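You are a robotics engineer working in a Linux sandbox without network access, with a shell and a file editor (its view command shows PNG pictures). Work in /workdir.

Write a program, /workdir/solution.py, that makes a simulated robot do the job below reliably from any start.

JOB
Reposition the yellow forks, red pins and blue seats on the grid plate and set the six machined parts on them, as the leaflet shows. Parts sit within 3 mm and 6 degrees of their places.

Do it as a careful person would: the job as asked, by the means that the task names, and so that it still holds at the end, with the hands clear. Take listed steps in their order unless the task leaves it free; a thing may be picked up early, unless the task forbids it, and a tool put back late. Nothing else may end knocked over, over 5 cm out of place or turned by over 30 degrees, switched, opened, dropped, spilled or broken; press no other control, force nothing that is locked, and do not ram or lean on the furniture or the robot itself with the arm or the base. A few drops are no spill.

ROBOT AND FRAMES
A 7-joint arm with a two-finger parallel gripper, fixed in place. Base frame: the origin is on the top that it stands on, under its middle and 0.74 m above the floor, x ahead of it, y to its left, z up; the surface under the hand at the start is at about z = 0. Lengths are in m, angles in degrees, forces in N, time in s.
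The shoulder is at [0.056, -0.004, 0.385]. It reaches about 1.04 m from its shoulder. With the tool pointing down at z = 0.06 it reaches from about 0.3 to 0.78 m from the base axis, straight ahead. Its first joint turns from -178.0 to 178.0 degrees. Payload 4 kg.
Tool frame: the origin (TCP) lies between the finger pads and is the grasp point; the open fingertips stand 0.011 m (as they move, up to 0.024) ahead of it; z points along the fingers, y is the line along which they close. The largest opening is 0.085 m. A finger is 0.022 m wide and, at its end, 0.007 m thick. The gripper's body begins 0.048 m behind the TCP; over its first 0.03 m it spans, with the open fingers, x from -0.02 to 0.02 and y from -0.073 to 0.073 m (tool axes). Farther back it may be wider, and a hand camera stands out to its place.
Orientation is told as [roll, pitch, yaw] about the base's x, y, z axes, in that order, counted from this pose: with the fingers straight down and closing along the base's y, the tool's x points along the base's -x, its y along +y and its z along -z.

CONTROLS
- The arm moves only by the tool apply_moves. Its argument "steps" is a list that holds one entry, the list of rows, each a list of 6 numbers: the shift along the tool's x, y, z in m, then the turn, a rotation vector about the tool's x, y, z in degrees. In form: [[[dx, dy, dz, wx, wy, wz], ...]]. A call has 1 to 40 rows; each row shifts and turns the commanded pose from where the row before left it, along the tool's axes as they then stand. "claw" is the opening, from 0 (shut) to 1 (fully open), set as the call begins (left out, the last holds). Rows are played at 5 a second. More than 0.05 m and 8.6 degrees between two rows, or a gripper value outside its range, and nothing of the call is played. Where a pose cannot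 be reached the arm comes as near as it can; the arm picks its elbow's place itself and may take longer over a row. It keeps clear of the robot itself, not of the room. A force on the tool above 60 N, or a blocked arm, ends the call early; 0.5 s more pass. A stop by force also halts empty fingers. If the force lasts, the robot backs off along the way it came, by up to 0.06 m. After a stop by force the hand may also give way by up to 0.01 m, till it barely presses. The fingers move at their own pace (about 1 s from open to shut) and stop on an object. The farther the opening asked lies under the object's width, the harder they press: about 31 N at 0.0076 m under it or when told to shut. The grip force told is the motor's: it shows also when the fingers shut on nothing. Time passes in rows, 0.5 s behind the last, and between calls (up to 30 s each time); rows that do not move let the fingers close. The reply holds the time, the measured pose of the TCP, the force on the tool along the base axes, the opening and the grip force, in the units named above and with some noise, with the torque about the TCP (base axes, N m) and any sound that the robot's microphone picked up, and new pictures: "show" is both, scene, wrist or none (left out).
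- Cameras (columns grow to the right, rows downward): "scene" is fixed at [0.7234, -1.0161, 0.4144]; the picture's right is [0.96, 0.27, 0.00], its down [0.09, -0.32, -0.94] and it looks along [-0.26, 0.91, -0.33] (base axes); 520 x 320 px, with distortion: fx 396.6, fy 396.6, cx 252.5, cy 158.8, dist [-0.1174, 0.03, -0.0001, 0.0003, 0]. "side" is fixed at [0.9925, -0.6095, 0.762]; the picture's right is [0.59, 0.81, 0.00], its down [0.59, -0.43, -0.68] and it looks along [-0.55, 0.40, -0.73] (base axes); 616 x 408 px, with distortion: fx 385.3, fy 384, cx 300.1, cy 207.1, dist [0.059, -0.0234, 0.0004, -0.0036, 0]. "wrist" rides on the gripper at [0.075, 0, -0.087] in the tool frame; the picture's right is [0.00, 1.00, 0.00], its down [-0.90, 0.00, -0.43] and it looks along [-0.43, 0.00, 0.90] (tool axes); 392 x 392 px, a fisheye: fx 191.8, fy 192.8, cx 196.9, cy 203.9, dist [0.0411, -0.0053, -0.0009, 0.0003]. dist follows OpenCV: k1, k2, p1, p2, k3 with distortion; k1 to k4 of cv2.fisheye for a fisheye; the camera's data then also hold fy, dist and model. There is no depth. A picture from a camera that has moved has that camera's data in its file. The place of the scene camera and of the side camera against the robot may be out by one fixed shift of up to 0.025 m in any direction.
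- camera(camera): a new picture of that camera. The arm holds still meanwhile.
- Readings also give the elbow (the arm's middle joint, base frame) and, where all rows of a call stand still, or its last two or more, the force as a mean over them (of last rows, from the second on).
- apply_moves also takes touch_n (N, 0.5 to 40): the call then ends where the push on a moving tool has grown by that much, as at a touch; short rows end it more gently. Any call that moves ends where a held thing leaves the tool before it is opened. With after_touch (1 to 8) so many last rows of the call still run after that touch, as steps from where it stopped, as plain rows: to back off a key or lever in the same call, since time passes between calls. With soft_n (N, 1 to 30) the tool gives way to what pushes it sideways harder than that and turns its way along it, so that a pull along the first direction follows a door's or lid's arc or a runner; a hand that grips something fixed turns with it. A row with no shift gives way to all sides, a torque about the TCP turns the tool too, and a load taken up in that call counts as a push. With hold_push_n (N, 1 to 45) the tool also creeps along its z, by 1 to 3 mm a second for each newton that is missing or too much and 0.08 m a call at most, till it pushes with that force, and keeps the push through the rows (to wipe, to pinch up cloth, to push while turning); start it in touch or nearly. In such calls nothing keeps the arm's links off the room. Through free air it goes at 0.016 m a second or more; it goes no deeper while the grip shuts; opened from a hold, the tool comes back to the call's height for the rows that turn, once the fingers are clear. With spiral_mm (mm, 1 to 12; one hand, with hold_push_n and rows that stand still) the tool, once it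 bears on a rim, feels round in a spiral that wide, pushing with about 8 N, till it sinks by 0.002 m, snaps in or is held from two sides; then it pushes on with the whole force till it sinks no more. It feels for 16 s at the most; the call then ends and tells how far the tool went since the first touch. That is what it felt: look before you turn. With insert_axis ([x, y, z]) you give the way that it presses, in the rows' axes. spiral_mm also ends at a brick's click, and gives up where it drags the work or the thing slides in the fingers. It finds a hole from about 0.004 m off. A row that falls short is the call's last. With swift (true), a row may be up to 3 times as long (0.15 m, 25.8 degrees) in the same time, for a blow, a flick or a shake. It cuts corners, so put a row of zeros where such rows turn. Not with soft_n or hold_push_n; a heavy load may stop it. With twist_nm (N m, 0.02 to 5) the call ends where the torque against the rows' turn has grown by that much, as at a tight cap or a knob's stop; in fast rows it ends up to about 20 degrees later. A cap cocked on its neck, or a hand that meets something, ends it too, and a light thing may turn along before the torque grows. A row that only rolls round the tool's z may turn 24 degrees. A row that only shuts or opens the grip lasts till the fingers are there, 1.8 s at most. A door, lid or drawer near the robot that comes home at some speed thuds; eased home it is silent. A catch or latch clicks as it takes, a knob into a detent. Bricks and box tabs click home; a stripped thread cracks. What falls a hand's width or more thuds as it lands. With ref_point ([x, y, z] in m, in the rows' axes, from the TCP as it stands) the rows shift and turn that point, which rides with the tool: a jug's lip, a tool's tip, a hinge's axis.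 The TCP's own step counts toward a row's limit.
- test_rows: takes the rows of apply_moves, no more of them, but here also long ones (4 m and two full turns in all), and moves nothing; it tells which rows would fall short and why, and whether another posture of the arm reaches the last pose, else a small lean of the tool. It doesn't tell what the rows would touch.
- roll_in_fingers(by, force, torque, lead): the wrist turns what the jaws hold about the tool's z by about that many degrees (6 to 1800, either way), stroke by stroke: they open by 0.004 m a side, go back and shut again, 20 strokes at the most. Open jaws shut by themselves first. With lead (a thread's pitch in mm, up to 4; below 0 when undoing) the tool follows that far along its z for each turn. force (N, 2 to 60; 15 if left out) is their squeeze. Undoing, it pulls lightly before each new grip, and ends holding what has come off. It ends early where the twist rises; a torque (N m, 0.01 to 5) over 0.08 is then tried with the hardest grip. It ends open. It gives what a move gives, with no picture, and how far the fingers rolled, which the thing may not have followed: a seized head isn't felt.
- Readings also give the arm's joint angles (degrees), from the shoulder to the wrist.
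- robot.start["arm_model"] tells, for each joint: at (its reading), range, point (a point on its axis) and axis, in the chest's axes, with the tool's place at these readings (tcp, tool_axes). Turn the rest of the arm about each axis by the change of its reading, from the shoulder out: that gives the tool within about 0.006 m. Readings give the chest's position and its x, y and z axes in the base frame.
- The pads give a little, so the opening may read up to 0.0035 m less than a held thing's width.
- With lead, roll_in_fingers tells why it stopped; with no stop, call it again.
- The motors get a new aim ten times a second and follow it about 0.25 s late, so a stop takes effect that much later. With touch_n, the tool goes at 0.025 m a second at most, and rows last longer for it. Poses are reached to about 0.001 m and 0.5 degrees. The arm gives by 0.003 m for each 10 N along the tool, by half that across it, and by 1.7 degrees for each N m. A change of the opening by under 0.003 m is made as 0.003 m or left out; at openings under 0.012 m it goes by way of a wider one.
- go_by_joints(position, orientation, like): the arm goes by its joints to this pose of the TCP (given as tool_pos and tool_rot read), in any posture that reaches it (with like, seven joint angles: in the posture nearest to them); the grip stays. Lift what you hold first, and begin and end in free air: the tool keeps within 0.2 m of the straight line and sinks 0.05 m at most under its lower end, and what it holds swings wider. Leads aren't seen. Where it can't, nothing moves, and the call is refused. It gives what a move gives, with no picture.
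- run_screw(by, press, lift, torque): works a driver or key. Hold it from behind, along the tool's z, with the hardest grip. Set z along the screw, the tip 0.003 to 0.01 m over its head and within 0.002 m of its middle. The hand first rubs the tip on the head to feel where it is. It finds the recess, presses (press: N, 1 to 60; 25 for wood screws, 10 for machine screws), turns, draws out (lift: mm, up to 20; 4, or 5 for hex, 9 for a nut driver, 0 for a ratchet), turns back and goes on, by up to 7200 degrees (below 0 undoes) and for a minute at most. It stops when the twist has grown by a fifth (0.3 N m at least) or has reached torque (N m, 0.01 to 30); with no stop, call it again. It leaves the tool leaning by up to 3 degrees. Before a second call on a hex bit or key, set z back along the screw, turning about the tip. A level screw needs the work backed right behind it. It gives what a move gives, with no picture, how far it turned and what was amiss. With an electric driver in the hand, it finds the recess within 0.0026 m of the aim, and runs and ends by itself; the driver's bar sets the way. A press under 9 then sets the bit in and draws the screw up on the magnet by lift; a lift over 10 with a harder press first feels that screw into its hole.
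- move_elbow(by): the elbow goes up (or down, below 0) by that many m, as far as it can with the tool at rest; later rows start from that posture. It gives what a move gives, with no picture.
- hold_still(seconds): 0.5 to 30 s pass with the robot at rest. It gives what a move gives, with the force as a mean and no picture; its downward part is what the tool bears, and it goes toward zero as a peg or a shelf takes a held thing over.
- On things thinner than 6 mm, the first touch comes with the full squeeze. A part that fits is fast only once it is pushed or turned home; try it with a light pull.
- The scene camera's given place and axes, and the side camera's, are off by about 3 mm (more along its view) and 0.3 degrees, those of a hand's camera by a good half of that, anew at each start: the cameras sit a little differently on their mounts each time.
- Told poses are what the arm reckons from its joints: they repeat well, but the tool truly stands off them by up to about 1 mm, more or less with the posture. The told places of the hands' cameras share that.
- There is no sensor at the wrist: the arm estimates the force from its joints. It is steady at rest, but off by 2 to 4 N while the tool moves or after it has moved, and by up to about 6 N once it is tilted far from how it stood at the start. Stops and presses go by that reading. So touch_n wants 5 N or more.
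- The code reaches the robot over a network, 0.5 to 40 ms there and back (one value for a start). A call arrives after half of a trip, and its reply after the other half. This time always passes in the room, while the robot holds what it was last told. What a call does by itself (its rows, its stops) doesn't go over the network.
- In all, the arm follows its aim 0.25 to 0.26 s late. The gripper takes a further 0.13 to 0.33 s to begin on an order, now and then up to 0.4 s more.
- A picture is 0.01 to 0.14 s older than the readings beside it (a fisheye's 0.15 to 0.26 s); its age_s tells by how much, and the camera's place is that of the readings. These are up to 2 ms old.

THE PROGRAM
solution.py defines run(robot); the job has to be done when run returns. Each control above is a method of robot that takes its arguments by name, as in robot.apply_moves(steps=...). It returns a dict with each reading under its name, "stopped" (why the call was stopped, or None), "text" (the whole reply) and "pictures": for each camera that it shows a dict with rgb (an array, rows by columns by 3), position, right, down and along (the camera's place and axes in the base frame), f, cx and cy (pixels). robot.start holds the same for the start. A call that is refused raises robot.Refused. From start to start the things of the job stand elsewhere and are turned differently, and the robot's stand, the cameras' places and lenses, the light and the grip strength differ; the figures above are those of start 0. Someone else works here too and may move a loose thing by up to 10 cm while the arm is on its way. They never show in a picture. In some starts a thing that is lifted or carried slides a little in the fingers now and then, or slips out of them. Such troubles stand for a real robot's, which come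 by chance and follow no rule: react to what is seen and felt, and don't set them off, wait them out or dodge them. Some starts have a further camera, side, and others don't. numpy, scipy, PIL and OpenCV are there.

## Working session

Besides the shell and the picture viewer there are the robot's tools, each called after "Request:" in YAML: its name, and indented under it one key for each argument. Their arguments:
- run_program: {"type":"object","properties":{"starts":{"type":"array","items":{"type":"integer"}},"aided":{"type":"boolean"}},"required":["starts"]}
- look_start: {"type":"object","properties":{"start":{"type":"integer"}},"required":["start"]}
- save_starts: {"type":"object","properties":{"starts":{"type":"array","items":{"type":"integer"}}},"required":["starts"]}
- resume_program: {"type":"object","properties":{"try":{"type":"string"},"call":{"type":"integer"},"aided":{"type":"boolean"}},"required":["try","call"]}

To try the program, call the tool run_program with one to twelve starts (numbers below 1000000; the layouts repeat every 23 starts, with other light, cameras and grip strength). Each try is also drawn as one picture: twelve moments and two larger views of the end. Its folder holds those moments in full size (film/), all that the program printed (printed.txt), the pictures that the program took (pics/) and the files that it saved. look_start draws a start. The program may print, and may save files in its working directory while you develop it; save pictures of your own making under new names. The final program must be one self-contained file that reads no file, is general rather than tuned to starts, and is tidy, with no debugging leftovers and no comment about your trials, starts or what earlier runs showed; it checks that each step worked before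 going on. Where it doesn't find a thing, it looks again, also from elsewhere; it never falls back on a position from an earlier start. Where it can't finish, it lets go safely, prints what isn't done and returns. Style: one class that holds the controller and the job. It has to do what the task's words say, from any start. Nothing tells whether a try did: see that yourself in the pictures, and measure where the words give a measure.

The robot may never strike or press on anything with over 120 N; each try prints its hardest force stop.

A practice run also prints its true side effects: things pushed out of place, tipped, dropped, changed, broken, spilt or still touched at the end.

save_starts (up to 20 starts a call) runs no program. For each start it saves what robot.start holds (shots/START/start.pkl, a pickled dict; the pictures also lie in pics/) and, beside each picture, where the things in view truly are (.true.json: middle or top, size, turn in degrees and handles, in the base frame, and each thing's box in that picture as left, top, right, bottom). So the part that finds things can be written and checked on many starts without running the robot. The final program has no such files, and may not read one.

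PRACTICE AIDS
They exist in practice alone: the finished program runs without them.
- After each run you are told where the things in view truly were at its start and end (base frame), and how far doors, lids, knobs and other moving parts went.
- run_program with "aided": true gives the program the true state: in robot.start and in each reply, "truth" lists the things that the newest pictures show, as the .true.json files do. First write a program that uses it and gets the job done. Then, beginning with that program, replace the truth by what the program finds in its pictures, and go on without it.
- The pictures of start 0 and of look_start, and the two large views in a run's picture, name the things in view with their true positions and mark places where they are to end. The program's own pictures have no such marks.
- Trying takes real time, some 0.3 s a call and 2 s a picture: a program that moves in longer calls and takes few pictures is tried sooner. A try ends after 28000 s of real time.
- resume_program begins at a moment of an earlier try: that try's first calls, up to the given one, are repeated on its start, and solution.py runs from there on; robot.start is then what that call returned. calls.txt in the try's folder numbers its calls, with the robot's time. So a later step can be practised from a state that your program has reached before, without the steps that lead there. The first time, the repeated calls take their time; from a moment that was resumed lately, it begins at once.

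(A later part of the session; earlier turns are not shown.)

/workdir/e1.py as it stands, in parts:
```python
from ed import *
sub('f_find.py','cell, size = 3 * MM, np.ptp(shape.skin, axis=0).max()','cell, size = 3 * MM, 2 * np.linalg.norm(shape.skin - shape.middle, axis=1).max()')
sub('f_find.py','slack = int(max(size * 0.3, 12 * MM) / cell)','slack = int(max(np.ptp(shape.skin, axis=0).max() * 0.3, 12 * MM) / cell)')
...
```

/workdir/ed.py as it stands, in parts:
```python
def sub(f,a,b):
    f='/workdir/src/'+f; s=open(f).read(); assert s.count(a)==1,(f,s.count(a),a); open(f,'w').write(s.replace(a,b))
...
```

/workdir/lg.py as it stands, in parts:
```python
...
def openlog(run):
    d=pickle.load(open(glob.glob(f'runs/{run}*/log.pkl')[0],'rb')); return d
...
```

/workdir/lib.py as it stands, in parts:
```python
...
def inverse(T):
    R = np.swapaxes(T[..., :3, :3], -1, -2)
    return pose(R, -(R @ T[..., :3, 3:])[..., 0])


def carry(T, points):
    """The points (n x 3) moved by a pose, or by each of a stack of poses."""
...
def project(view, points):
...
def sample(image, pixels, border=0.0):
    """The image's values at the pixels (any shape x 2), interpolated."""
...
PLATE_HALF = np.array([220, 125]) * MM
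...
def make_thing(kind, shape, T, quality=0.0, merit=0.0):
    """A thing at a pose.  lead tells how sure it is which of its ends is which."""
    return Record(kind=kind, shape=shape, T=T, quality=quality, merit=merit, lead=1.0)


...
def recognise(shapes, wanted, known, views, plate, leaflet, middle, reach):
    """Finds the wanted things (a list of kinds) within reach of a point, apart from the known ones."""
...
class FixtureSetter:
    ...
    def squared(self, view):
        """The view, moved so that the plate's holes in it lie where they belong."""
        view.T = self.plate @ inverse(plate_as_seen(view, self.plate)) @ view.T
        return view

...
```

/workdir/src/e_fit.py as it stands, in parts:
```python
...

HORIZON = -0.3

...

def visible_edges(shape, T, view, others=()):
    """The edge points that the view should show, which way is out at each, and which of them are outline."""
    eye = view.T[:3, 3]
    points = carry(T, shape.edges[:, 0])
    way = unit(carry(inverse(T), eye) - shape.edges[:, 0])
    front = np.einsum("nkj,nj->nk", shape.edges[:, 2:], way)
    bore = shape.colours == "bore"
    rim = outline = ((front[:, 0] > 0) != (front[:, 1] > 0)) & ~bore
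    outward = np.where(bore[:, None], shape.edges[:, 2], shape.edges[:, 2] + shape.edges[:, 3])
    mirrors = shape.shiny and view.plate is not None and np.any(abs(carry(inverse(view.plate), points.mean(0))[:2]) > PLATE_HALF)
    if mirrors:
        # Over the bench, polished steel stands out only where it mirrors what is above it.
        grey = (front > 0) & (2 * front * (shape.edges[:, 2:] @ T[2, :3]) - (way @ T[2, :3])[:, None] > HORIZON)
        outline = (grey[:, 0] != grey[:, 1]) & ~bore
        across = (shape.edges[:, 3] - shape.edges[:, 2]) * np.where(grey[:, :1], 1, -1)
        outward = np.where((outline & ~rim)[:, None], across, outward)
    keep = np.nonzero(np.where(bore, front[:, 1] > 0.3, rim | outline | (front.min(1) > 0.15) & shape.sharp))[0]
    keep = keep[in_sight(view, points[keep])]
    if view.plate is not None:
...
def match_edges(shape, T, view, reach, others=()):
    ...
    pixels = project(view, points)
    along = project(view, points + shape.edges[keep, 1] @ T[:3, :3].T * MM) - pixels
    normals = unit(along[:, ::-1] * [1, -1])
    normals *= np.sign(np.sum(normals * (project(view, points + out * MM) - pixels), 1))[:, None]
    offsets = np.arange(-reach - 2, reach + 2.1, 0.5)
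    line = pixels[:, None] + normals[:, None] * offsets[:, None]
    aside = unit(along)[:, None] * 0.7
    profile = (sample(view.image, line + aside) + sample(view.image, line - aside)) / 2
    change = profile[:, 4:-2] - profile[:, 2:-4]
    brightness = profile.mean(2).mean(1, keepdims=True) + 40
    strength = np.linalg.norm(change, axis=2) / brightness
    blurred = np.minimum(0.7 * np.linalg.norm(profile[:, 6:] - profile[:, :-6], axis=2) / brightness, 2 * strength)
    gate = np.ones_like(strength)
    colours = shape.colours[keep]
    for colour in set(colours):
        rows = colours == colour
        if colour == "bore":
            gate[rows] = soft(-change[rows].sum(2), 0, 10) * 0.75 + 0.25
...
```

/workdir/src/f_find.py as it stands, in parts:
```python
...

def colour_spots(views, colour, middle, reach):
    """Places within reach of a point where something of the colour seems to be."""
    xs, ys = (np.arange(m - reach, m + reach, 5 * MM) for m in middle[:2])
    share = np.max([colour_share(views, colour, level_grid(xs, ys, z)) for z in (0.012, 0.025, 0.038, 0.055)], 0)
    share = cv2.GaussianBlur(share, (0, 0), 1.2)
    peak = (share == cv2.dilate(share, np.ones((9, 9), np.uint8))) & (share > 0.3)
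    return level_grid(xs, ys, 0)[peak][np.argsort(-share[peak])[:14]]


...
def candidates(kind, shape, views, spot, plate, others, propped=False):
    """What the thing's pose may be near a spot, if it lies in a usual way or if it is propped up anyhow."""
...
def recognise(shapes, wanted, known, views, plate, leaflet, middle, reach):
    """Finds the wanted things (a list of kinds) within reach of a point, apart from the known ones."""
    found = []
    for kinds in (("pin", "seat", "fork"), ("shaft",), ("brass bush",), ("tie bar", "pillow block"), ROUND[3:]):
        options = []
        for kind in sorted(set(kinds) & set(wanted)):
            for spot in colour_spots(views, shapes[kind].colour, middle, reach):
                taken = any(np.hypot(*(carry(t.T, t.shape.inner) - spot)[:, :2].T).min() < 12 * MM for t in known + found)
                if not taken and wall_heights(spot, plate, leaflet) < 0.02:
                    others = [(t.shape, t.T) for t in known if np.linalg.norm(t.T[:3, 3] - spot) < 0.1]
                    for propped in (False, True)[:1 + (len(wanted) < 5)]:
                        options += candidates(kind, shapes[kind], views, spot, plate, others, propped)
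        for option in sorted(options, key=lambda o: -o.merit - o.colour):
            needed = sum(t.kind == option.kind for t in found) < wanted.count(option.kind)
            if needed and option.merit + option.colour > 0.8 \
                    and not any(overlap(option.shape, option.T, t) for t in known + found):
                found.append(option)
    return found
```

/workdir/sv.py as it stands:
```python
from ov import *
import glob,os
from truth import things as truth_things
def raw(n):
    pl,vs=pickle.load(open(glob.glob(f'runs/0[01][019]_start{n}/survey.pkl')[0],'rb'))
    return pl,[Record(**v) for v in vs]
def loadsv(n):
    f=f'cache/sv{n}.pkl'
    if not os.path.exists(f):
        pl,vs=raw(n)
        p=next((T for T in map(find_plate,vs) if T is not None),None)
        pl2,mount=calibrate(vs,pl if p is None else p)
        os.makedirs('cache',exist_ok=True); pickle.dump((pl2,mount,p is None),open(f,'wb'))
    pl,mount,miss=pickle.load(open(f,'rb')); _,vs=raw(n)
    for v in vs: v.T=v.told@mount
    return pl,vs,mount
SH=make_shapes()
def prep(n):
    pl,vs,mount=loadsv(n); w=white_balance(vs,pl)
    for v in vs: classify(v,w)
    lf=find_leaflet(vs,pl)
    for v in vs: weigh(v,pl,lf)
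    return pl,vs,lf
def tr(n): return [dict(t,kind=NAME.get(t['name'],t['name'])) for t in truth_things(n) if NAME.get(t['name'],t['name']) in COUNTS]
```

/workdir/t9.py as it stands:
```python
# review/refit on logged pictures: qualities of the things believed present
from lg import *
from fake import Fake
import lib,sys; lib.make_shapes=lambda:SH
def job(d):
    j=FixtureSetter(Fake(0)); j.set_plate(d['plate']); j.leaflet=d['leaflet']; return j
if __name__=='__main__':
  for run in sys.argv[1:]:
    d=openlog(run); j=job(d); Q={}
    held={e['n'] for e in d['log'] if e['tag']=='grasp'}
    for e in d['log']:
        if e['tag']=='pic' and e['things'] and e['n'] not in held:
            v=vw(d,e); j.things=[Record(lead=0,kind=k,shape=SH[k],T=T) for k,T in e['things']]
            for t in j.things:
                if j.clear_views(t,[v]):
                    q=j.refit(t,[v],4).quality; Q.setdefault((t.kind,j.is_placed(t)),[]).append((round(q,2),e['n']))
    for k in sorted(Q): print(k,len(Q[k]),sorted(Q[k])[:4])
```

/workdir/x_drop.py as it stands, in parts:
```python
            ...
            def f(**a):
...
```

```bash
cd /workdir && cat x_dbg.py build.py ed.py dl.sh odd.sh; cat t3.py; cat t42.py; cat t41.py; ls runs | tail -30
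```

```text
def run(robot):
    import pickle,time,traceback,sys
    np.set_printoptions(precision=1,suppress=True,linewidth=200)
    LOG=[]; JL=[]; out=open('dbg.txt','w'); ST={}; DROP=0; RNG=np.random.default_rng(int(abs(robot.start['tool_pos'][0])*1e4)+1)
    class Proxy:
        Refused=robot.Refused; start=robot.start; n=0
        def __getattr__(s,k):
            def f(**a):
                Proxy.n+=1
                if DROP and k=='apply_moves' and j.held is not None and ST.get('drop') is not None:
                    rows=a['steps'][0]; ST['drop']-=len(rows)
                    if ST['drop']<=0:
                        cut=len(rows)+ST['drop']; ST['drop']=None
                        if cut>0: Proxy.n+=1; robot.apply_moves(**dict(a,steps=[rows[:cut]]))
                        r=robot.apply_moves(steps=[[[0.0]*6]],claw=min(1,j.opening/0.085+0.12)); r=robot.apply_moves(steps=[[[0.0]*6]],claw=0.0); Proxy.n+=1
                        say('DROPPED',j.held.kind,np.array(r['tool_pos'])*1e3); return dict(r,stopped='the held thing left the tool')
                try: r=getattr(robot,k)(**a)
                except robot.Refused as e: say('REFUSED',k,str(e)[:30],j.joints,np.array(a.get('like',0))); raise
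                if r.get('stopped') and 'as was asked' not in str(r['stopped']): say('STOP',k,str(r['stopped'])[:90])
                if 'short' in r.get('text',''): say('SHORT',r['text'][:200].replace('\n',' '))
                if 'sound' in r.get('text',''): say('SOUND',[l for l in r['text'].split('\n') if 'sound' in l])
                if k=='go_by_joints' and abs(np.array(r['joint angles'])-a['like']).max()>8: say('POSTURE',np.array(r['joint angles']),np.array(a['like']))
                if 'joint angles' in r: JL.append((Proxy.n,k,a,r['joint angles'],r['tool_pos'],r['tool_rot'],r.get('stopped'),r.get('force')))
                if r.get('truth'): ST['truth']=r['truth']
                return r
            return f
    def say(*a): print('[%d t%.0f]'%(Proxy.n,j.reading['time_s']),*a,file=out,flush=True)
    def terr(kind,shape,T):
        c=carry(T,shape.middle); tt=[t for t in ST.get('truth',[]) if 'centre' in t and kind.split()[-1] in t['name']]
        if not tt: return ''
        t=min(tt,key=lambda t:np.linalg.norm(c-t['centre'])); return 'err %s tilt %.0f/%s'%((c-t['centre'])*1e3,angle_between(T[:3,2],Z),t.get('tilt'))
    def slim(view): return {a:b for a,b in vars(view).items() if a not in('maps','image','evidence','usable','level')}
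    def keep(tag,kind,T,view,**k): LOG.append(dict(tag=tag,n=Proxy.n,kind=kind,T=T,view=slim(view),truth=ST.get('truth'),**k))
    class J(FixtureSetter):
        def picture(s):
            v=FixtureSetter.picture(s); keep('pic',None,None,v,things=[(t.kind,t.T) for t in s.things]); return v
        def confirm(s,thing,view,*a,**k):
            T0=thing.T; f=s.refit(thing,[view],anew=not s.is_placed(thing)); keep('confirm',thing.kind,T0,view,others=[(t.kind,t.T) for t in s.things if t is not thing])
            say('confirm',thing.kind,'q %.2f moved %.1f %.1f'%(f.quality,np.linalg.norm(carry(f.T,thing.shape.middle)-carry(T0,thing.shape.middle))*1e3,twist(f.T,T0)),terr(thing.kind,thing.shape,f.T),'PLACED'*s.is_placed(f),'lead %.2f'%f.lead if f.lead<1 else '')
            return FixtureSetter.confirm(s,thing,view,*a,**k)
        def pick(s,thing,move):
            say('PICK',thing.kind,thing.T[:3,3]*1e3,'tilt %.0f w %.0f open %d ->'%(angle_between(move.pick[:3,2],-Z),move.width*1e3,move.opening*1e3),getattr(move.place,'holes','bench'),'tilt %.0f'%angle_between((move.goal@move.hold)[:3,2],-Z))
            ST['drop']=None; FixtureSetter.pick(s,thing,move)
            if DROP and RNG.random()<DROP: ST['drop']=int(RNG.integers(1,11))
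        def measure_grasp(s,view,trust):
            g=s.grasp; keep('grasp',s.held.kind,s.tool@g,view,picked=s.picked,gripped=s.gripped); FixtureSetter.measure_grasp(s,view,trust); m=s.held.shape.middle
            say('grasp w %.1f'%(s.opening*1e3),(carry(s.grasp,m)-carry(g,m))*1e3,np.degrees(rotation_vector(s.grasp[:3,:3]@g[:3,:3].T)),terr(s.held.kind,s.held.shape,s.tool@s.grasp))
        def push_home(s,home,depth):
            t=s.reading['time_s']; r=FixtureSetter.push_home(s,home,depth)
            say('push',r,'%.1fs'%(s.reading['time_s']-t),(s.tool-home)[:3,3]*1e3,'F',np.array(s.reading['force'])); return r
        def lower(s,goal):
            t=s.held; FixtureSetter.lower(s,goal); say('lowered',goal[:3,3]*1e3,(s.tool@pose(p=BACK_OFF*Z)-goal)[:3,3]*1e3)
        def search(s,*a,**k):
            say('SEARCH',s.missing()); FixtureSetter.search(s,*a,**k); say('searched; missing',s.missing())
        def recover(s,*a,**k):
            say('RECOVER',s.held and s.held.kind,s.opening); return FixtureSetter.recover(s,*a,**k)
        def drag(s,thing):
            say('DRAG',thing.kind,thing.T[:3,3]*1e3); FixtureSetter.drag(s,thing); say('dragged')
        def forget(s,thing):
            say('forget',thing.kind,thing.T[:3,3]*1e3); return FixtureSetter.forget(s,thing)
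    import builtins; globals()['print']=lambda *a,**k:(builtins.print(*a,**k),k or builtins.print('***',*a,file=out,flush=True))
    j=J(Proxy()); t0=time.time()
    try: j.do_job()
    except Exception: traceback.print_exc(file=sys.stdout)
    say('END real %.0f cpu %.0f'%(time.time()-t0,time.process_time()))
    if j.plate is not None:
        pickle.dump(dict(log=LOG,joints=JL,plate=j.plate,leaflet=j.leaflet,white=j.white,mount=j.mount,things=[(t.kind,t.T) for t in j.things]),open('log.pkl','wb'))
import glob,sys
src=''.join(open(f).read() for f in sorted(glob.glob('/workdir/src/*.py')))
open('/workdir/lib.py','w').write(src)
if len(sys.argv)>1:
    extra=open(sys.argv[1]).read() if sys.argv[1]!='final' else ''
    open('/workdir/solution.py','w').write(src.rstrip('\n')+'\n'+('\n\n'+extra if extra else ''))
def sub(f,a,b):
    f='/workdir/src/'+f; s=open(f).read(); assert s.count(a)==1,(f,s.count(a),a); open(f,'w').write(s.replace(a,b))
def between(f,a,b,new):
    f='/workdir/src/'+f; s=open(f).read(); i=s.index(a); k=s.index(b,i+1) if b else len(s); open(f,'w').write(s[:i]+new+s[k:])
# dl.sh run from to : log lines between two call numbers
awk -F'[][ ]' -v a=${2:-0} -v b=${3:-9999} '$1==""{n=$2} n>=a && n<=b' runs/$1*/dbg.txt | grep -v REFUSED | cut -c1-150
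# unusual lines of runs
for r in "$@"; do for d in runs/$r*; do echo "== $d"; grep -E 'STOP|POSTURE|DRAG|SHORT|SOUND|\*\*\*|forget|RECOVER [a-z]|push False|END' $d/dbg.txt | cut -c1-130 | head -${N:-14}; done; done
from sv import *
import time,sys
for n in map(int,sys.argv[1:]):
    pl,vs,lf=prep(n); t0=time.time()
    F=recognise(SH,[k for k,c in COUNTS.items() for _ in range(c)],[],vs,pl,lf,pl[:3,3],0.6)
    pickle.dump((pl,lf,[(f.kind,f.T) for f in F]),open(f'cache/f{n}.pkl','wb'))
    out='%d: %d found %.1fs minq %.2f minmerit %.2f'%(n,len(F),time.time()-t0,min(f.quality for f in F),min(f.merit for f in F))
    for t in tr(n):
        near=[f for f in F if f.kind==t['kind'] and np.linalg.norm(carry(f.T,f.shape.middle)-t['centre'])<0.03]
        if not near: out+='\n   MISS %s'%t; continue
        f=near[0]; e=(carry(f.T,f.shape.middle)-t['centre'])*1e3; tl=angle_between(f.T[:3,2],Z)
        if np.linalg.norm(e)>3 or abs(tl-t['tilt'])>6: out+='\n   bad %s %s tilt %d/%d err %s q %.2f m %.2f'%(f.kind,t['centre'],tl,t['tilt'],e.round(),f.quality,f.merit)
    print(out)
# replay the searches: t42.py part parts [kinds]
from t16 import *
import sys
rows=pickle.load(open('cache/searches.pkl','rb')); tot=[0,0,0]
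for i,r in list(enumerate(rows))[int(sys.argv[1])::int(sys.argv[2])]:
    if len(sys.argv)>3 and not any(k.split()[0] in sys.argv[3:] for k in r['want']): continue
    j=job(r); views=[j.squared(vw(r,e)) for e in r['es']]; known=[make_thing(k,SH[k],T) for k,T in r['known']]
    tt=[t for t in r['truth'] if len(best_views(views,np.array(t['centre'])))>1 and np.hypot(*(views[-1].T[:2,3]-t['centre'][:2]))<0.3]
    if not tt: continue
    c=np.array(tt[0]['centre'])*[1,1,0]; F=recognise(SH,r['want'],known,views,j.plate,j.leaflet,c,0.19); s=''; bad=False
    for t in tt:
        f=[f for f in F if f.kind==t['kind']]; e=min([np.linalg.norm(carry(x.T,x.shape.middle)-t['centre']) for x in f],default=None)
        on='P' if np.all(abs(carry(inverse(j.plate),t['centre'])[:2])<PLATE_HALF) else 'b'
        s+=' %s %s tilt %d: %s'%(t['kind'],on,t['tilt'],'MISSED' if e is None else '%.1f'%(e*1e3)); k=1 if e is None else 2 if e>0.005 else 0; tot[k]+=1; bad|=k>0
    if bad: print(i,r['run'],r['n'],len(views),s,flush=True)
print('ok/missed/wrong',tot)
# collect the searches of aided runs -> cache/searches.pkl
from t16 import *
import re
rows=[]
for f in sorted(glob.glob('runs/0[2-9]*_*/log.pkl')):
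    run=f.split('/')[1]; d=pickle.load(open(f,'rb')); L=open(f.replace('log.pkl','dbg.txt')).read().split('\n'); seen=[]
    for i,l in enumerate(L):
        m=re.match(r'\[(\d+) t\d+\] SEARCH (.*)',l)
        if not m: continue
        a=int(m[1]); b=next((int(re.match(r'\[(\d+)',x)[1]) for x in L[i+1:] if 'searched' in x),None)
        if b is None: continue
        es=[e for e in d['log'] if e['tag']=='pic' and a<e['n']<=b][:4]
        if not es or not es[0].get('truth'): continue
        if len(es)<2: es=[e for e in d['log'] if e['tag']=='pic' and e['n']<=a][-1:]+es
        known=es[-1]['things']; want=eval(m[2]); T={}
        for e in es:
            for t in e['truth']:
                k=NAME.get(t['name'],t['name'])
                if k in want and 'centre' in t and not any(kk==k and np.linalg.norm(carry(TT,SH[k].middle)-t['centre'])<0.012 for kk,TT in known): T[k,tuple(np.round(t['centre'],2))]=dict(t,kind=k)
        key=[(k,tuple(np.round(np.array(c)/0.03))) for k,c in T]
        if not T or key in seen: continue
        seen.append(key)
        rows.append(dict(run=run,n=a,es=[{k:e[k] for k in('view','n')} for e in es],known=known,want=want,truth=list(T.values()),white=d['white'],plate=d['plate'],leaflet=d['leaflet']))
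print(len(rows)); pickle.dump(rows,open('cache/searches.pkl','wb'))
020_start13
020_start15
020_start16
020_start18
020_start4
020_start6
020_start8
020_start9
021_start8
022_start19
022_start21
022_start22
022_start26
022_start31
022_start39
022_start40
022_start43
023_start46
023_start48
023_start49
023_start51
023_start53
023_start55
023_start60
023_start63
023_start65
023_start66
023_start67
023_start68
024_start48
```

```bash
cd /workdir && grep -nE 'steel|SEARCH|forget|\*\*\*|END' runs/023_start63/dbg.txt | cut -c1-140 | tail -60; cat t16.py; cat t38.py
```

```text
174:[634 t1218] SEARCH ['steel bush']
176:[645 t1244] confirm steel bush q 0.66 moved 1.3 2.1 err [ 0.1 -1.7 -0.7] tilt 180/180  
177:[645 t1244] PICK steel bush [549.1 330.3  58.6] tilt 38 w 28 open 38 -> bench tilt 59
178:[650 t1252] forget steel bush [549.1 330.3  58.6]
179:[650 t1252] SEARCH ['steel bush']
181:*** Trying again: the grip on the steel bush failed.
182:[695 t1352] confirm steel bush q 0.70 moved 1.0 0.1 err [ 1.6  0.6 -0.7] tilt 180/180  
183:[695 t1352] PICK steel bush [549.6 332.6  58.6] tilt 38 w 28 open 38 -> bench tilt 59
185:[707 t1375] confirm steel bush q 0.36 moved 3.2 0.4 err [ 0.7 -0.1  0.8] tilt 84/84  
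186:[712 t1387] confirm steel bush q 0.27 moved 4.1 1.4 err [ 4.8 -0.3  0.8] tilt 84/84  lead 0.98
187:[712 t1387] forget steel bush [500.9  15.7  13.8]
188:[712 t1387] SEARCH ['steel bush']
190:[720 t1400] confirm steel bush q 0.16 moved 5.8 179.4 err [-204.7  199.8    8.8] tilt 31/84  lead 0.02
191:[720 t1400] forget steel bush [289.7 236.5  43.7]
192:[720 t1400] SEARCH ['steel bush']
194:[728 t1420] confirm steel bush q 0.11 moved 3.9 0.6 err [-16.7  12.4   4.3] tilt 0/84  
195:[728 t1420] forget steel bush [480.3  49.7  -0. ]
196:[728 t1420] SEARCH ['steel bush']
198:[773 t1505] confirm steel bush q 0.20 moved 3.5 5.6 err [-6.9  2.1  0.8] tilt 84/84  lead 0.01
199:[773 t1505] forget steel bush [494.2  16.7  13.8]
200:[773 t1505] SEARCH ['steel bush']
202:[790 t1547] confirm steel bush q 0.13 moved 6.4 0.1 err [-176.8  193.5   24.3] tilt 0/84  
203:[790 t1547] forget steel bush [319.8 223.   20. ]
204:[790 t1547] SEARCH ['steel bush']
206:[794 t1556] confirm steel bush q 0.25 moved 6.6 7.1 err [ 4.9 -0.8  0.8] tilt 84/84  lead 0.05
207:[794 t1556] forget steel bush [497.8  17.2  13.8]
208:[794 t1556] SEARCH ['steel bush']
210:[816 t1615] confirm steel bush q 0.12 moved 5.7 0.7 err [-166.5  193.2   24.3] tilt 180/84  
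211:[816 t1615] forget steel bush [338.9 226.6  58.6]
212:[816 t1615] SEARCH ['steel bush']
214:[822 t1628] confirm steel bush q 0.32 moved 6.9 153.6 err [-10.4  -2.5   0.8] tilt 84/84  lead 0.04
215:[822 t1628] forget steel bush [500.4  20.8  13.8]
216:[822 t1628] SEARCH ['steel bush']
218:[842 t1676] confirm steel bush q 0.13 moved 4.9 0.3 err [-176.2  191.6   24.3] tilt 0/84  
219:[842 t1676] forget steel bush [321.  222.6  20. ]
220:[842 t1676] SEARCH ['steel bush']
222:[846 t1686] confirm steel bush q 0.26 moved 6.8 6.8 err [ 4.4 -1.3  0.8] tilt 84/84  lead 0.05
223:[846 t1686] forget steel bush [497.   17.3  13.8]
224:[846 t1686] SEARCH ['steel bush']
226:[867 t1737] confirm steel bush q 0.04 moved 3.4 0.0 err [-152.9  197.6   24.3] tilt 0/84  
227:[867 t1737] forget steel bush [343.7 232.   20. ]
228:[867 t1737] SEARCH ['steel bush']
230:[873 t1752] confirm steel bush q 0.36 moved 6.8 1.2 err [-7.6  0.2  0.8] tilt 84/84  lead 0.12
231:[873 t1752] forget steel bush [499.4  17.4  13.8]
232:[873 t1752] SEARCH ['steel bush']
234:[883 t1775] confirm steel bush q 0.12 moved 5.2 179.9 err [-172.2  190.8   28.1] tilt 29/84  lead 0.01
235:[883 t1775] forget steel bush [321.2 227.   63.4]
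236:[883 t1775] SEARCH ['steel bush']
238:[895 t1798] confirm steel bush q 0.11 moved 3.3 1.2 err [-3.9 16.1  4.3] tilt 0/84  
239:[895 t1798] forget steel bush [493.1  52.4  -0. ]
240:[895 t1798] SEARCH ['steel bush']
242:[913 t1836] confirm steel bush q 0.18 moved 4.3 4.9 err [-144.   193.2   20.8] tilt 84/84  lead 0.10
243:[913 t1836] forget steel bush [360.4 249.8  33.8]
244:[913 t1836] SEARCH ['steel bush']
246:[925 t1858] confirm steel bush q 0.33 moved 1.9 1.6 err [-3.   0.7  0.8] tilt 84/84  lead 0.18
247:[929 t1863] confirm steel bush q 0.34 moved 2.4 1.1 err [-0.6  0.9  0.8] tilt 84/84  lead 0.28
248:[929 t1863] PICK steel bush [499.6  16.7  13.8] tilt 39 w 34 open 44 -> ['F3'] tilt 45
251:[943 t1885] confirm steel bush q 0.67 moved 1.0 0.4 err [ 0.8 -0.2 -0. ] tilt 0/0 PLACED 
257:*** All is in place.
258:[968 t1918] END real 2142 cpu 374
from t9 import *
def put_at(j,T,w,q=None):
    q=postures(T)[0][0][np.argmin(postures(T)[1][0])] if q is None else q
    j.reading=dict(j.reading,tool_pos=T[:3,3],tool_rot=Rotation.from_matrix(T[:3,:3]@DOWN).as_euler('xyz',degrees=True),gripper_width=w); j.reading['joint angles']=q
def state(run,n):
    d=openlog(run); j=job(d); j.walls=wall_heights(map_grid(),j.plate,j.leaflet); e=[e for e in d['log'] if e['n']==n and e['tag']=='confirm'][0]
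    t=Record(lead=0,kind=e['kind'],shape=SH[e['kind']],T=e['T']); j.things=[Record(lead=0,kind=k,shape=SH[k],T=T) for k,T in e['others']]+[t]; put_at(j,e['view']['tool'],e['view']['opening']); return j,t
if __name__=='__main__':
    np.set_printoptions(precision=2)
    j,t=state('015_start7',72); c,m=j.plan(t,j.open_places(),15)
    put_at(j,shifted(m.pick,0.018*Z),m.width); j.held=t; j.grasp=inverse(m.hold); goal=shifted(m.goal@m.hold,0.025*Z)
    room=j.room(); pts=j.load_points(); lifts=np.array([0, 0.025, 0.05, 0.08, 0.12, 0.16, 0.21, 0.27, 0.34])
    for T in (j.tool,goal):
        q,s=postures(shifted(T,lifts[:,None]*Z)); print(q[0].round(),s.T,[[way_clear(room,q[k,w],q[k,w],pts) for k in range(9)] for w in (0,1)])
# t38.py run n... : whole pictures (any tag) with the believed thing drawn in
from t16 import *
import sys
d=openlog(sys.argv[1]); ims=[]
for n in sys.argv[2:]:
    whole=n.endswith('w'); n=int(n.rstrip('w'))
    es=[e for e in d['log'] if e['n']==n]; e=([e for e in es if e['tag']!='pic'] or es)[0]; v=vw(d,e)
    if whole or e['T'] is None:
        im=(255*(v.rgb[...,::-1]/255.)**0.75).astype(np.uint8).copy(); cv2.putText(im,str(n),(3,14),0,0.5,(255,255,255),1); ims.append(im)
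    else: ims.append(overlay(SH[e['kind']],e['T'],v,392,txt='%d %s'%(n,e['tag'])))
sheet(ims,min(4,len(ims)))
```

```bash
cd /workdir && python3 - <<'E'
from ed import *
sub('f_find.py','''def colour_spots(''','''def apart_from(views, things, colour):
    """Copies of the views in which those of the things that have the colour say nothing about it."""
    copies = []
    for view in views:
        free = np.ones(view.rgb.shape[:2] + (1,), np.uint8)
        for thing in (t for t in things if t.shape.colour == colour):
            pixels = project(view, carry(thing.T, thing.shape.skin))
            cv2.fillConvexPoly(free, cv2.convexHull(np.round(pixels).astype(np.int32)), 0)
        copies.append(Record(**{**vars(view), "evidence": {colour: view.evidence[colour] * free}}))
    return copies


def colour_spots(''')
sub('f_find.py','''            for spot in colour_spots(views, shapes[kind].colour, middle, reach):
''','''            rest = apart_from(views, known + found, shapes[kind].colour) if len(wanted) < 5 else views
            for spot in colour_spots(rest, shapes[kind].colour, middle, reach):
''')
sub('f_find.py','options += candidates(kind, shapes[kind], views, spot, plate, others, propped)','options += candidates(kind, shapes[kind], rest, spot, plate, others, propped)')
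E
python3 build.py; export OMP_NUM_THREADS=1 OPENBLAS_NUM_THREADS=1; python3 t41.py; (timeout 570 python3 t42.py 0 2 > /tmp/a0.txt 2>&1 &) ; timeout 570 python3 t42.py 1 2 > /tmp/a1.txt 2>&1; sleep 3; cat /tmp/a0.txt /tmp/a1.txt
```

```text
110
26 022_start22 329 2  pillow block b tilt 89: MISSED
66 022_start43 506 2  seat P tilt 45: 9.2
68 022_start43 621 3  pillow block b tilt 127: 8.5
108 024_start48 42 4  pin P tilt 0: MISSED pin P tilt 0: MISSED
ok/missed/wrong [47, 3, 2]
3 020_start6 78 2  pin b tilt 90: 0.5 pin b tilt 90: 38.9
99 023_start63 474 4  steel bush P tilt 92: MISSED
109 024_start48 80 4  pin P tilt 0: MISSED
ok/missed/wrong [50, 2, 1]
```

```bash
cd /workdir && cat > t45.py <<'E'
# replay every search for a kind in a run: what discover would find after 2..4 views
from t16 import *
import sys,re
run=sys.argv[1]; d=openlog(run); L=open(glob.glob('runs/'+run+'*/dbg.txt')[0]).read().split('\n')
for i,l in enumerate(L):
    m=re.match(r'\[(\d+) t\d+\] SEARCH (.*)',l)
    if not m or sys.argv[2] not in m[2]: continue
    a=int(m[1]); b=next((int(re.match(r'\[(\d+)',x)[1]) for x in L[i+1:] if 'searched' in x),None)
    es=[e for e in d['log'] if e['tag']=='pic' and a<=e['n']<=b][:5]
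    j=job(d); known=[make_thing(k,SH[k],T) for k,T in es[-1]['things']]; want=eval(m[2])
    fg=[x for x in L[:i] if 'forget' in x][-1]; spot=np.array([float(x) for x in fg.split('[')[-1].rstrip(']').split()])*[1e-3,1e-3,0]
    tt=[t for e in es for t in e['truth'] or [] if NAME.get(t['name'],t['name']) in want and 'centre' in t]
    views=[j.squared(vw(d,e)) for e in es]; s='%d:'%a
    for k in range(2,len(views)+1):
        F=recognise(SH,want,known,views[:k],j.plate,j.leaflet,spot,0.2)
        s+=' | '+', '.join('%s q%.2f c%.2f err %.0f'%(f.kind[:5],f.quality,f.colour,min([np.linalg.norm(carry(f.T,f.shape.middle)-t['centre'])*1e3 for t in tt],default=-1)) for f in F)
    print(s,flush=True)
E
export OMP_NUM_THREADS=1 OPENBLAS_NUM_THREADS=1; timeout 570 python3 t45.py 023_start63 steel
```

```text
474: |  |  |  | 
597: | steel q0.30 c0.64 err 5 | steel q0.41 c0.60 err 1 | steel q0.41 c0.61 err 1 | steel q0.41 c0.60 err 1
634: | steel q0.59 c0.50 err 1 | steel q0.62 c0.51 err 1
650: | steel q0.55 c0.42 err 2 | steel q0.35 c0.58 err 1 | steel q0.35 c0.58 err 1 | steel q0.59 c0.40 err 2
712: | steel q0.39 c0.67 err 2
720: | steel q0.42 c0.77 err 22
728: | steel q0.31 c0.65 err 5 | steel q0.40 c0.69 err 1 | steel q0.40 c0.68 err 1 | steel q0.40 c0.68 err 1
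773: | steel q0.33 c0.65 err 4 | steel q0.34 c0.71 err 1 | steel q0.34 c0.71 err 1
790: | steel q0.39 c0.81 err 10
794: | steel q0.43 c0.61 err 3 | steel q0.43 c0.62 err 4 | steel q0.43 c0.62 err 4 | 
816: | steel q0.34 c0.86 err 14
822: | steel q0.36 c0.67 err 5 | steel q0.35 c0.67 err 4 | steel q0.36 c0.66 err 4 | steel q0.36 c0.65 err 4
842: | steel q0.40 c0.79 err 10
846: | steel q0.33 c0.72 err 1 | steel q0.30 c0.70 err 1 | steel q0.33 c0.68 err 6 | steel q0.30 c0.70 err 1
867: | steel q0.68 c0.57 err 3
873: | steel q0.31 c0.66 err 1 | steel q0.40 c0.71 err 1
883: |  |  | steel q0.61 c0.49 err 3
895: | steel q0.37 c0.72 err 1 | steel q0.43 c0.69 err 2 | steel q0.43 c0.68 err 2 | steel q0.39 c0.70 err 1
913: |  | steel q0.46 c0.83 err 15
```

```bash
cd /workdir && cat t44.py; cat ov.py; rm -f v/a.png; python3 t38.py 023_start63 707 712 773 794 822 873 925 929
```

```text
# confirm pictures of a kind against truth: t44.py kind
from t16 import *
import sys,os
kind=sys.argv[1]; f=f'cache/conf_{kind.split()[0]}.pkl'
if not os.path.exists(f):
    rows=[]
    for g in sorted(glob.glob('runs/02[0-3]_*/log.pkl')):
        d=pickle.load(open(g,'rb'))
        rows+=[dict(run=g.split('/')[1],e=e,white=d['white'],plate=d['plate'],leaflet=d['leaflet']) for e in d['log'] if e['tag']=='confirm' and e['kind']==kind and e.get('truth')]
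    pickle.dump(rows,open(f,'wb'))
G={}
for r in pickle.load(open(f,'rb')):
    e=r['e']; j=job(r); v=vw(r,e); t=make_thing(kind,SH[kind],e['T']); t.lead=0.3; j.things=[make_thing(k,SH[k],T) for k,T in e['others']]+[t]
    tt=[x for x in e['truth'] if x['name']==kind]
    if not tt: continue
    if j.is_placed(t): continue
    fit=j.refit(t,[v],anew=True); err=np.linalg.norm(carry(fit.T,fit.shape.middle)-tt[0]['centre'])*1e3; e0=np.linalg.norm(carry(t.T,fit.shape.middle)-tt[0]['centre'])*1e3
    dt=abs(angle_between(fit.T[:3,2],Z)-tt[0]['tilt'])
    G.setdefault('absent' if e0>25 else 'upright' if tt[0]['tilt']<10 else 'other',[]).append('%.2f/%.0f%s'%(fit.quality,err,'!'*int(dt>8)))
for k in G: print(k,' '.join(G[k]))
from lib import *
import pickle
np.set_printoptions(precision=4,suppress=True,linewidth=170)
def overlay(shape,T,view,N=300,half=None,txt='',match=True):
    c=carry(T,shape.middle); ext=np.ptp(shape.edges[:,0],axis=0).max()
    u=project(view,c); h=(half or ext*0.68)/np.linalg.norm(c-view.T[:3,3])*view.f[0]*1.1; k=N/2/h
    im=cv2.warpAffine(view.rgb[...,::-1].copy(),np.array([[k,0,N/2-k*u[0]],[0,k,N/2-k*u[1]]]),(N,N),flags=cv2.INTER_CUBIC)
    im=(255*(im/255.)**0.7).astype(np.uint8)
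    m=match_edges(shape,T,view,1.5)
    for p,w,mn,o in zip(m.pixels,m.weight,m.main,m.off):
        q=((p-u)*k+N/2)*16; col=(255,0,255) if mn else (255,255,0)
        if mn and (w<0.5 or abs(o)>0.8): col=(0,0,255)
        cv2.circle(im,tuple(q.astype(int)),16,col,-1,cv2.LINE_AA,4)
    cv2.putText(im,txt,(3,14),0,0.45,(255,255,255),1); return im
def sheet(ims,c=6,name='v/a.png'):
    ims=list(ims)
    while len(ims)%c: ims.append(ims[0]*0)
    cv2.imwrite(name,np.vstack([np.hstack(ims[i:i+c]) for i in range(0,len(ims),c)]))
NAME={'yellow fork':'fork','red locating pin':'pin','blue seat':'seat','brass shaft':'shaft','black tie bar':'tie bar'}
```

View /workdir/v/a.png

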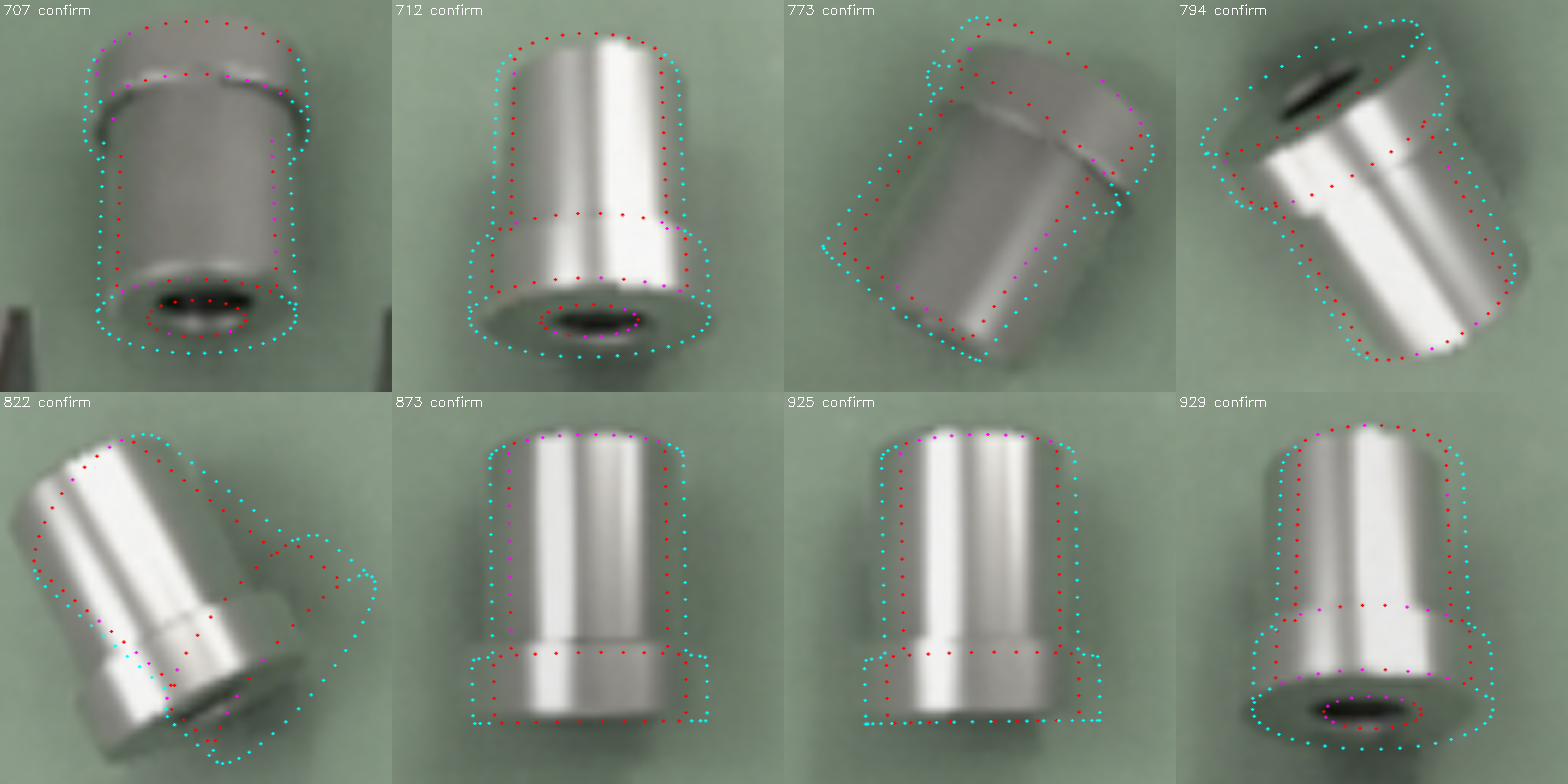

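```bash
cd /workdir && export OMP_NUM_THREADS=1 OPENBLAS_NUM_THREADS=1; python3 t44.py "steel bush" > /tmp/b0.txt; cp src/e_fit.py /tmp/e_fit0.py; python3 - <<'E'
from ed import *
sub('e_fit.py','''def visible_edges(''','''def mirrors_bench(shape, T, view):
    """Whether the thing is of polished steel and over the bench."""
    return shape.shiny and view.plate is not None and np.any(abs(carry(inverse(view.plate) @ T, shape.middle)[:2]) > PLATE_HALF)


def visible_edges(''')
sub('e_fit.py','''    mirrors = shape.shiny and view.plate is not None and np.any(abs(carry(inverse(view.plate), points.mean(0))[:2]) > PLATE_HALF)
''','''    mirrors = mirrors_bench(shape, T, view)
''')
sub('e_fit.py','''    change = profile[:, 4:-2] - profile[:, 2:-4]
''','''    if mirrors_bench(shape, T, view):
        curved = outline & ~shape.sharp[keep]
        profile[curved] = 100 * sample(view.maps["metal"], line[curved])[..., None]
    change = profile[:, 4:-2] - profile[:, 2:-4]
''')
E
python3 build.py; python3 t44.py "steel bush" > /tmp/b1.txt; cat /tmp/b0.txt /tmp/b1.txt; python3 t45.py 023_start63 steel
```

```text
upright 0.82/1 0.63/1 0.70/1 0.50/2 0.71/1 0.80/1 0.73/2 0.81/1 0.73/1 0.73/1 0.79/1 0.78/1 0.64/1 0.75/1 0.71/1 0.61/1 0.57/2 0.65/1 0.54/1 0.85/1 0.70/1 0.70/2 0.55/2 0.68/2 0.64/1 0.79/1 0.83/1
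other 0.67/1 0.67/1 0.54/2 0.60/2 0.33/1 0.58/2 0.57/2 0.44/1 0.36/1 0.66/2 0.70/2 0.43/1 0.47/2 0.35/9 0.34/1 0.47/4 0.47/5 0.48/3 0.34/1 0.07/21! 0.37/5 0.41/2
absent 0.28/31! 0.13/286! 0.13/263! 0.12/256! 0.13/261! 0.04/251! 0.04/259! 0.18/242
upright 0.82/1 0.63/1 0.70/1 0.50/2 0.71/1 0.80/1 0.73/2 0.81/1 0.73/1 0.73/1 0.79/1 0.78/1 0.64/1 0.75/1 0.71/1 0.61/1 0.57/2 0.65/1 0.54/1 0.85/1 0.70/1 0.70/2 0.55/2 0.68/2 0.64/1 0.79/1 0.83/1
other 0.67/1 0.67/1 0.47/2 0.80/2 0.38/1 0.64/2 0.63/2 0.45/1 0.44/1 0.66/2 0.70/2 0.44/1 0.52/1 0.36/9 0.51/1 0.54/1 0.54/1 0.57/1 0.39/1 0.48/1 0.37/1 0.51/1
absent 0.28/31! 0.13/286! 0.13/263! 0.12/256! 0.13/261! 0.04/251! 0.04/259! 0.18/242
474: |  |  |  | 
597: | steel q0.30 c0.64 err 5 | steel q0.41 c0.60 err 1 | steel q0.41 c0.61 err 1 | steel q0.41 c0.60 err 1
634: | steel q0.59 c0.50 err 1 | steel q0.62 c0.51 err 1
650: | steel q0.55 c0.42 err 2 | steel q0.35 c0.58 err 1 | steel q0.35 c0.58 err 1 | steel q0.59 c0.40 err 2
712: | steel q0.50 c0.71 err 1
720: | steel q0.42 c0.77 err 22
728: | steel q0.60 c0.69 err 1 | steel q0.53 c0.71 err 1 | steel q0.53 c0.70 err 1 | steel q0.53 c0.70 err 1
773: | steel q0.55 c0.70 err 1 | steel q0.56 c0.71 err 1 | steel q0.56 c0.71 err 1
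790: | steel q0.77 c0.53 err 2
794: | steel q0.56 c0.64 err 1 | steel q0.54 c0.72 err 1 | steel q0.54 c0.73 err 1 | steel q0.53 c0.70 err 1
816: | steel q0.34 c0.86 err 14
822: | steel q0.51 c0.71 err 1 | steel q0.58 c0.72 err 1 | steel q0.57 c0.71 err 1 | steel q0.57 c0.70 err 1
842: | steel q0.71 c0.61 err 1
846: | steel q0.48 c0.72 err 1 | steel q0.47 c0.70 err 1 | steel q0.47 c0.71 err 1 | steel q0.47 c0.70 err 1
867: | steel q0.84 c0.49 err 2
873: | steel q0.52 c0.69 err 1 | steel q0.50 c0.71 err 1
883: |  |  | steel q0.72 c0.49 err 3
895: | steel q0.63 c0.72 err 1 | steel q0.52 c0.71 err 1 | steel q0.52 c0.71 err 1 | steel q0.65 c0.62 err 1
913: |  | steel q0.46 c0.83 err 15
```

```bash
cd /workdir && export OMP_NUM_THREADS=1 OPENBLAS_NUM_THREADS=1; for h in -0.1 -0.2 -0.45; do sed "s/^import sys,os/import sys,os,lib; lib.HORIZON=$h/" t44.py > /tmp/t44h.py; cp /tmp/t44h.py t44h.py; echo $h; python3 t44h.py "steel bush" | grep -v absent; done; python3 t44.py "pillow block"
```

```text
-0.1
upright 0.82/1 0.63/1 0.70/1 0.50/2 0.71/1 0.80/1 0.73/2 0.81/1 0.73/1 0.73/1 0.79/1 0.78/1 0.64/1 0.75/1 0.71/1 0.61/1 0.57/2 0.65/1 0.54/1 0.85/1 0.70/1 0.70/2 0.55/2 0.68/2 0.64/1 0.79/1 0.83/1
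other 0.67/1 0.67/1 0.46/4 0.80/2 0.54/1 0.46/2 0.59/2 0.62/1 0.67/1 0.66/2 0.70/2 0.52/1 0.62/2 0.36/9 0.57/2 0.64/1 0.65/1 0.61/1 0.59/1 0.65/1 0.62/1 0.66/2
-0.2
upright 0.82/1 0.63/1 0.70/1 0.50/2 0.71/1 0.80/1 0.73/2 0.81/1 0.73/1 0.73/1 0.79/1 0.78/1 0.64/1 0.75/1 0.71/1 0.61/1 0.57/2 0.65/1 0.54/1 0.85/1 0.70/1 0.70/2 0.55/2 0.68/2 0.64/1 0.79/1 0.83/1
other 0.67/1 0.67/1 0.51/5 0.80/2 0.54/1 0.64/2 0.58/2 0.65/1 0.50/1 0.66/2 0.70/2 0.52/1 0.52/1 0.34/9 0.51/1 0.64/1 0.54/1 0.61/1 0.39/1 0.61/1 0.37/1 0.51/1
-0.45
upright 0.82/1 0.63/1 0.70/1 0.50/2 0.71/1 0.80/1 0.73/2 0.81/1 0.73/1 0.73/1 0.79/1 0.78/1 0.64/1 0.75/1 0.71/1 0.62/1 0.57/2 0.65/1 0.54/1 0.85/1 0.70/1 0.70/2 0.55/2 0.68/2 0.56/1 0.79/1 0.83/1
other 0.53/1 0.50/1 0.46/2 0.57/2 0.36/1 0.41/4! 0.58/2 0.41/1 0.34/1 0.66/2 0.70/2 0.37/1 0.49/3 0.34/9 0.36/1 0.48/1 0.44/1 0.44/1 0.24/1 0.46/1 0.37/2 0.35/1
upright 0.78/2 0.61/1 0.75/1 0.64/1 0.78/1 0.72/1 0.67/2 0.59/1 0.73/0 0.77/1 0.67/1 0.77/2 0.66/1 0.70/3 0.73/2 0.74/1 0.67/1 0.66/2 0.69/1 0.72/1 0.69/1 0.69/1 0.72/0 0.72/1 0.71/2 0.66/2 0.50/1 0.63/2 0.69/1
other 0.65/1 0.71/1 0.70/1 0.67/3 0.24/5! 0.60/5 0.65/2 0.70/1 0.70/0 0.35/2
```

```bash
cd /workdir && export OMP_NUM_THREADS=1 OPENBLAS_NUM_THREADS=1; for h in 0.0 0.1 -0.1; do sed "s/^import sys,os/import sys,os,lib; lib.HORIZON=$h/" t44.py > t44h.py; echo $h; python3 t44h.py "steel bush" | grep -v upright;  python3 t44h.py "pillow block"; done
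```

```text
0.0
other 0.67/1 0.67/1 0.54/5 0.58/2 0.38/1 0.37/4! 0.60/2 0.55/1 0.43/1 0.66/2 0.70/2 0.45/2 0.42/2 0.36/9 0.57/2 0.62/1 0.42/1 0.60/1 0.46/1 0.65/1 0.38/1 0.45/1
absent 0.28/31! 0.13/286! 0.13/263! 0.12/256! 0.13/261! 0.04/251! 0.04/259! 0.18/242
upright 0.71/2 0.61/1 0.73/1 0.64/1 0.78/1 0.72/1 0.67/2 0.57/1 0.73/0 0.77/1 0.67/1 0.76/2 0.66/1 0.72/3 0.73/2 0.73/1 0.67/1 0.65/2 0.67/1 0.72/1 0.69/1 0.69/1 0.72/0 0.72/1 0.71/2 0.65/2 0.50/1 0.60/2 0.69/1
other 0.65/1 0.71/1 0.70/1 0.67/3 0.24/5! 0.69/5 0.65/2 0.70/1 0.70/0 0.44/5
0.1
other 0.67/1 0.67/1 0.55/2 0.57/1 0.65/1 0.34/4! 0.52/2 0.42/1 0.69/1 0.66/2 0.70/2 0.39/1 0.42/2 0.34/9 0.38/1 0.39/1 0.46/1 0.38/1 0.46/1 0.49/1 0.38/1 0.45/1
absent 0.28/31! 0.13/286! 0.13/263! 0.12/256! 0.13/261! 0.04/251! 0.04/259! 0.18/242
upright 0.71/2 0.61/1 0.67/1 0.64/1 0.78/1 0.72/1 0.67/2 0.57/1 0.73/0 0.77/1 0.67/1 0.76/2 0.66/1 0.73/3 0.73/2 0.66/1 0.67/1 0.65/2 0.67/1 0.72/1 0.69/1 0.69/1 0.72/0 0.72/1 0.71/2 0.63/2 0.50/1 0.60/2 0.69/1
other 0.65/1 0.71/1 0.70/1 0.67/3 0.24/5! 0.67/7 0.65/2 0.70/1 0.70/0 0.51/5
-0.1
other 0.67/1 0.67/1 0.46/4 0.80/2 0.54/1 0.46/2 0.59/2 0.62/1 0.67/1 0.66/2 0.70/2 0.52/1 0.62/2 0.36/9 0.57/2 0.64/1 0.65/1 0.61/1 0.59/1 0.65/1 0.62/1 0.66/2
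absent 0.28/31! 0.13/286! 0.13/263! 0.12/256! 0.13/261! 0.04/251! 0.04/259! 0.18/242
upright 0.77/2 0.61/1 0.75/1 0.64/1 0.78/1 0.72/1 0.67/2 0.59/1 0.73/0 0.77/1 0.67/1 0.78/2 0.66/1 0.72/3 0.73/2 0.73/1 0.67/1 0.65/2 0.68/1 0.72/1 0.69/1 0.69/1 0.72/0 0.72/1 0.71/2 0.66/2 0.50/1 0.64/2 0.69/1
other 0.65/1 0.71/1 0.70/1 0.67/3 0.24/5! 0.62/5 0.65/2 0.70/1 0.70/0 0.46/5
```

```bash
cd /workdir && export OMP_NUM_THREADS=1 OPENBLAS_NUM_THREADS=1; sed -i 's/^HORIZON = -0.3/HORIZON = -0.12/' src/e_fit.py; python3 build.py; (timeout 575 python3 t3.py $(seq 0 11) > /tmp/a0.txt 2>&1 &) ; timeout 575 python3 t3.py $(seq 12 22) > /tmp/a1.txt 2>&1; sleep 20; cat /tmp/a0.txt /tmp/a1.txt | cut -c1-170
```

```text
12: 15 found 14.5s minq 0.53 minmerit 0.51
   bad seat [0.266, 0.047, 0.019] tilt 90/90 err [  2. -13.  -0.] q 0.59 m 0.74
13: 15 found 12.5s minq 0.68 minmerit 0.68
14: 15 found 20.6s minq 0.70 minmerit 0.70
15: 15 found 15.8s minq 0.67 minmerit 0.68
16: 15 found 15.8s minq 0.62 minmerit 0.69
17: 15 found 15.6s minq 0.60 minmerit 0.68
   bad pin [0.537, 0.472, 0.012] tilt 90/90 err [ 1. -5. -0.] q 0.60 m 0.74
18: 15 found 13.3s minq 0.59 minmerit 0.57
19: 15 found 13.4s minq 0.55 minmerit 0.60
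20: 15 found 16.2s minq 0.57 minmerit 0.51
21: 15 found 13.8s minq 0.62 minmerit 0.70
22: 15 found 18.7s minq 0.55 minmerit 0.65
```

```bash
sleep 15; cat /tmp/a0.txt | cut -c1-170
```

```text
0: 15 found 14.4s minq 0.63 minmerit 0.62
1: 15 found 17.1s minq 0.70 minmerit 0.73
2: 15 found 16.2s minq 0.58 minmerit 0.58
3: 15 found 15.7s minq 0.50 minmerit 0.48
4: 15 found 16.0s minq 0.60 minmerit 0.70
5: 15 found 14.9s minq 0.47 minmerit 0.56
6: 15 found 14.4s minq 0.49 minmerit 0.52
7: 15 found 15.8s minq 0.53 minmerit 0.59
8: 15 found 15.7s minq 0.72 minmerit 0.73
9: 15 found 15.9s minq 0.57 minmerit 0.63
   bad fork [0.98, 0.1, 0.018] tilt 90/90 err [-3. -0.  4.] q 0.57 m 0.63
10: 15 found 18.7s minq 0.60 minmerit 0.60
11: 15 found 17.7s minq 0.61 minmerit 0.64
```

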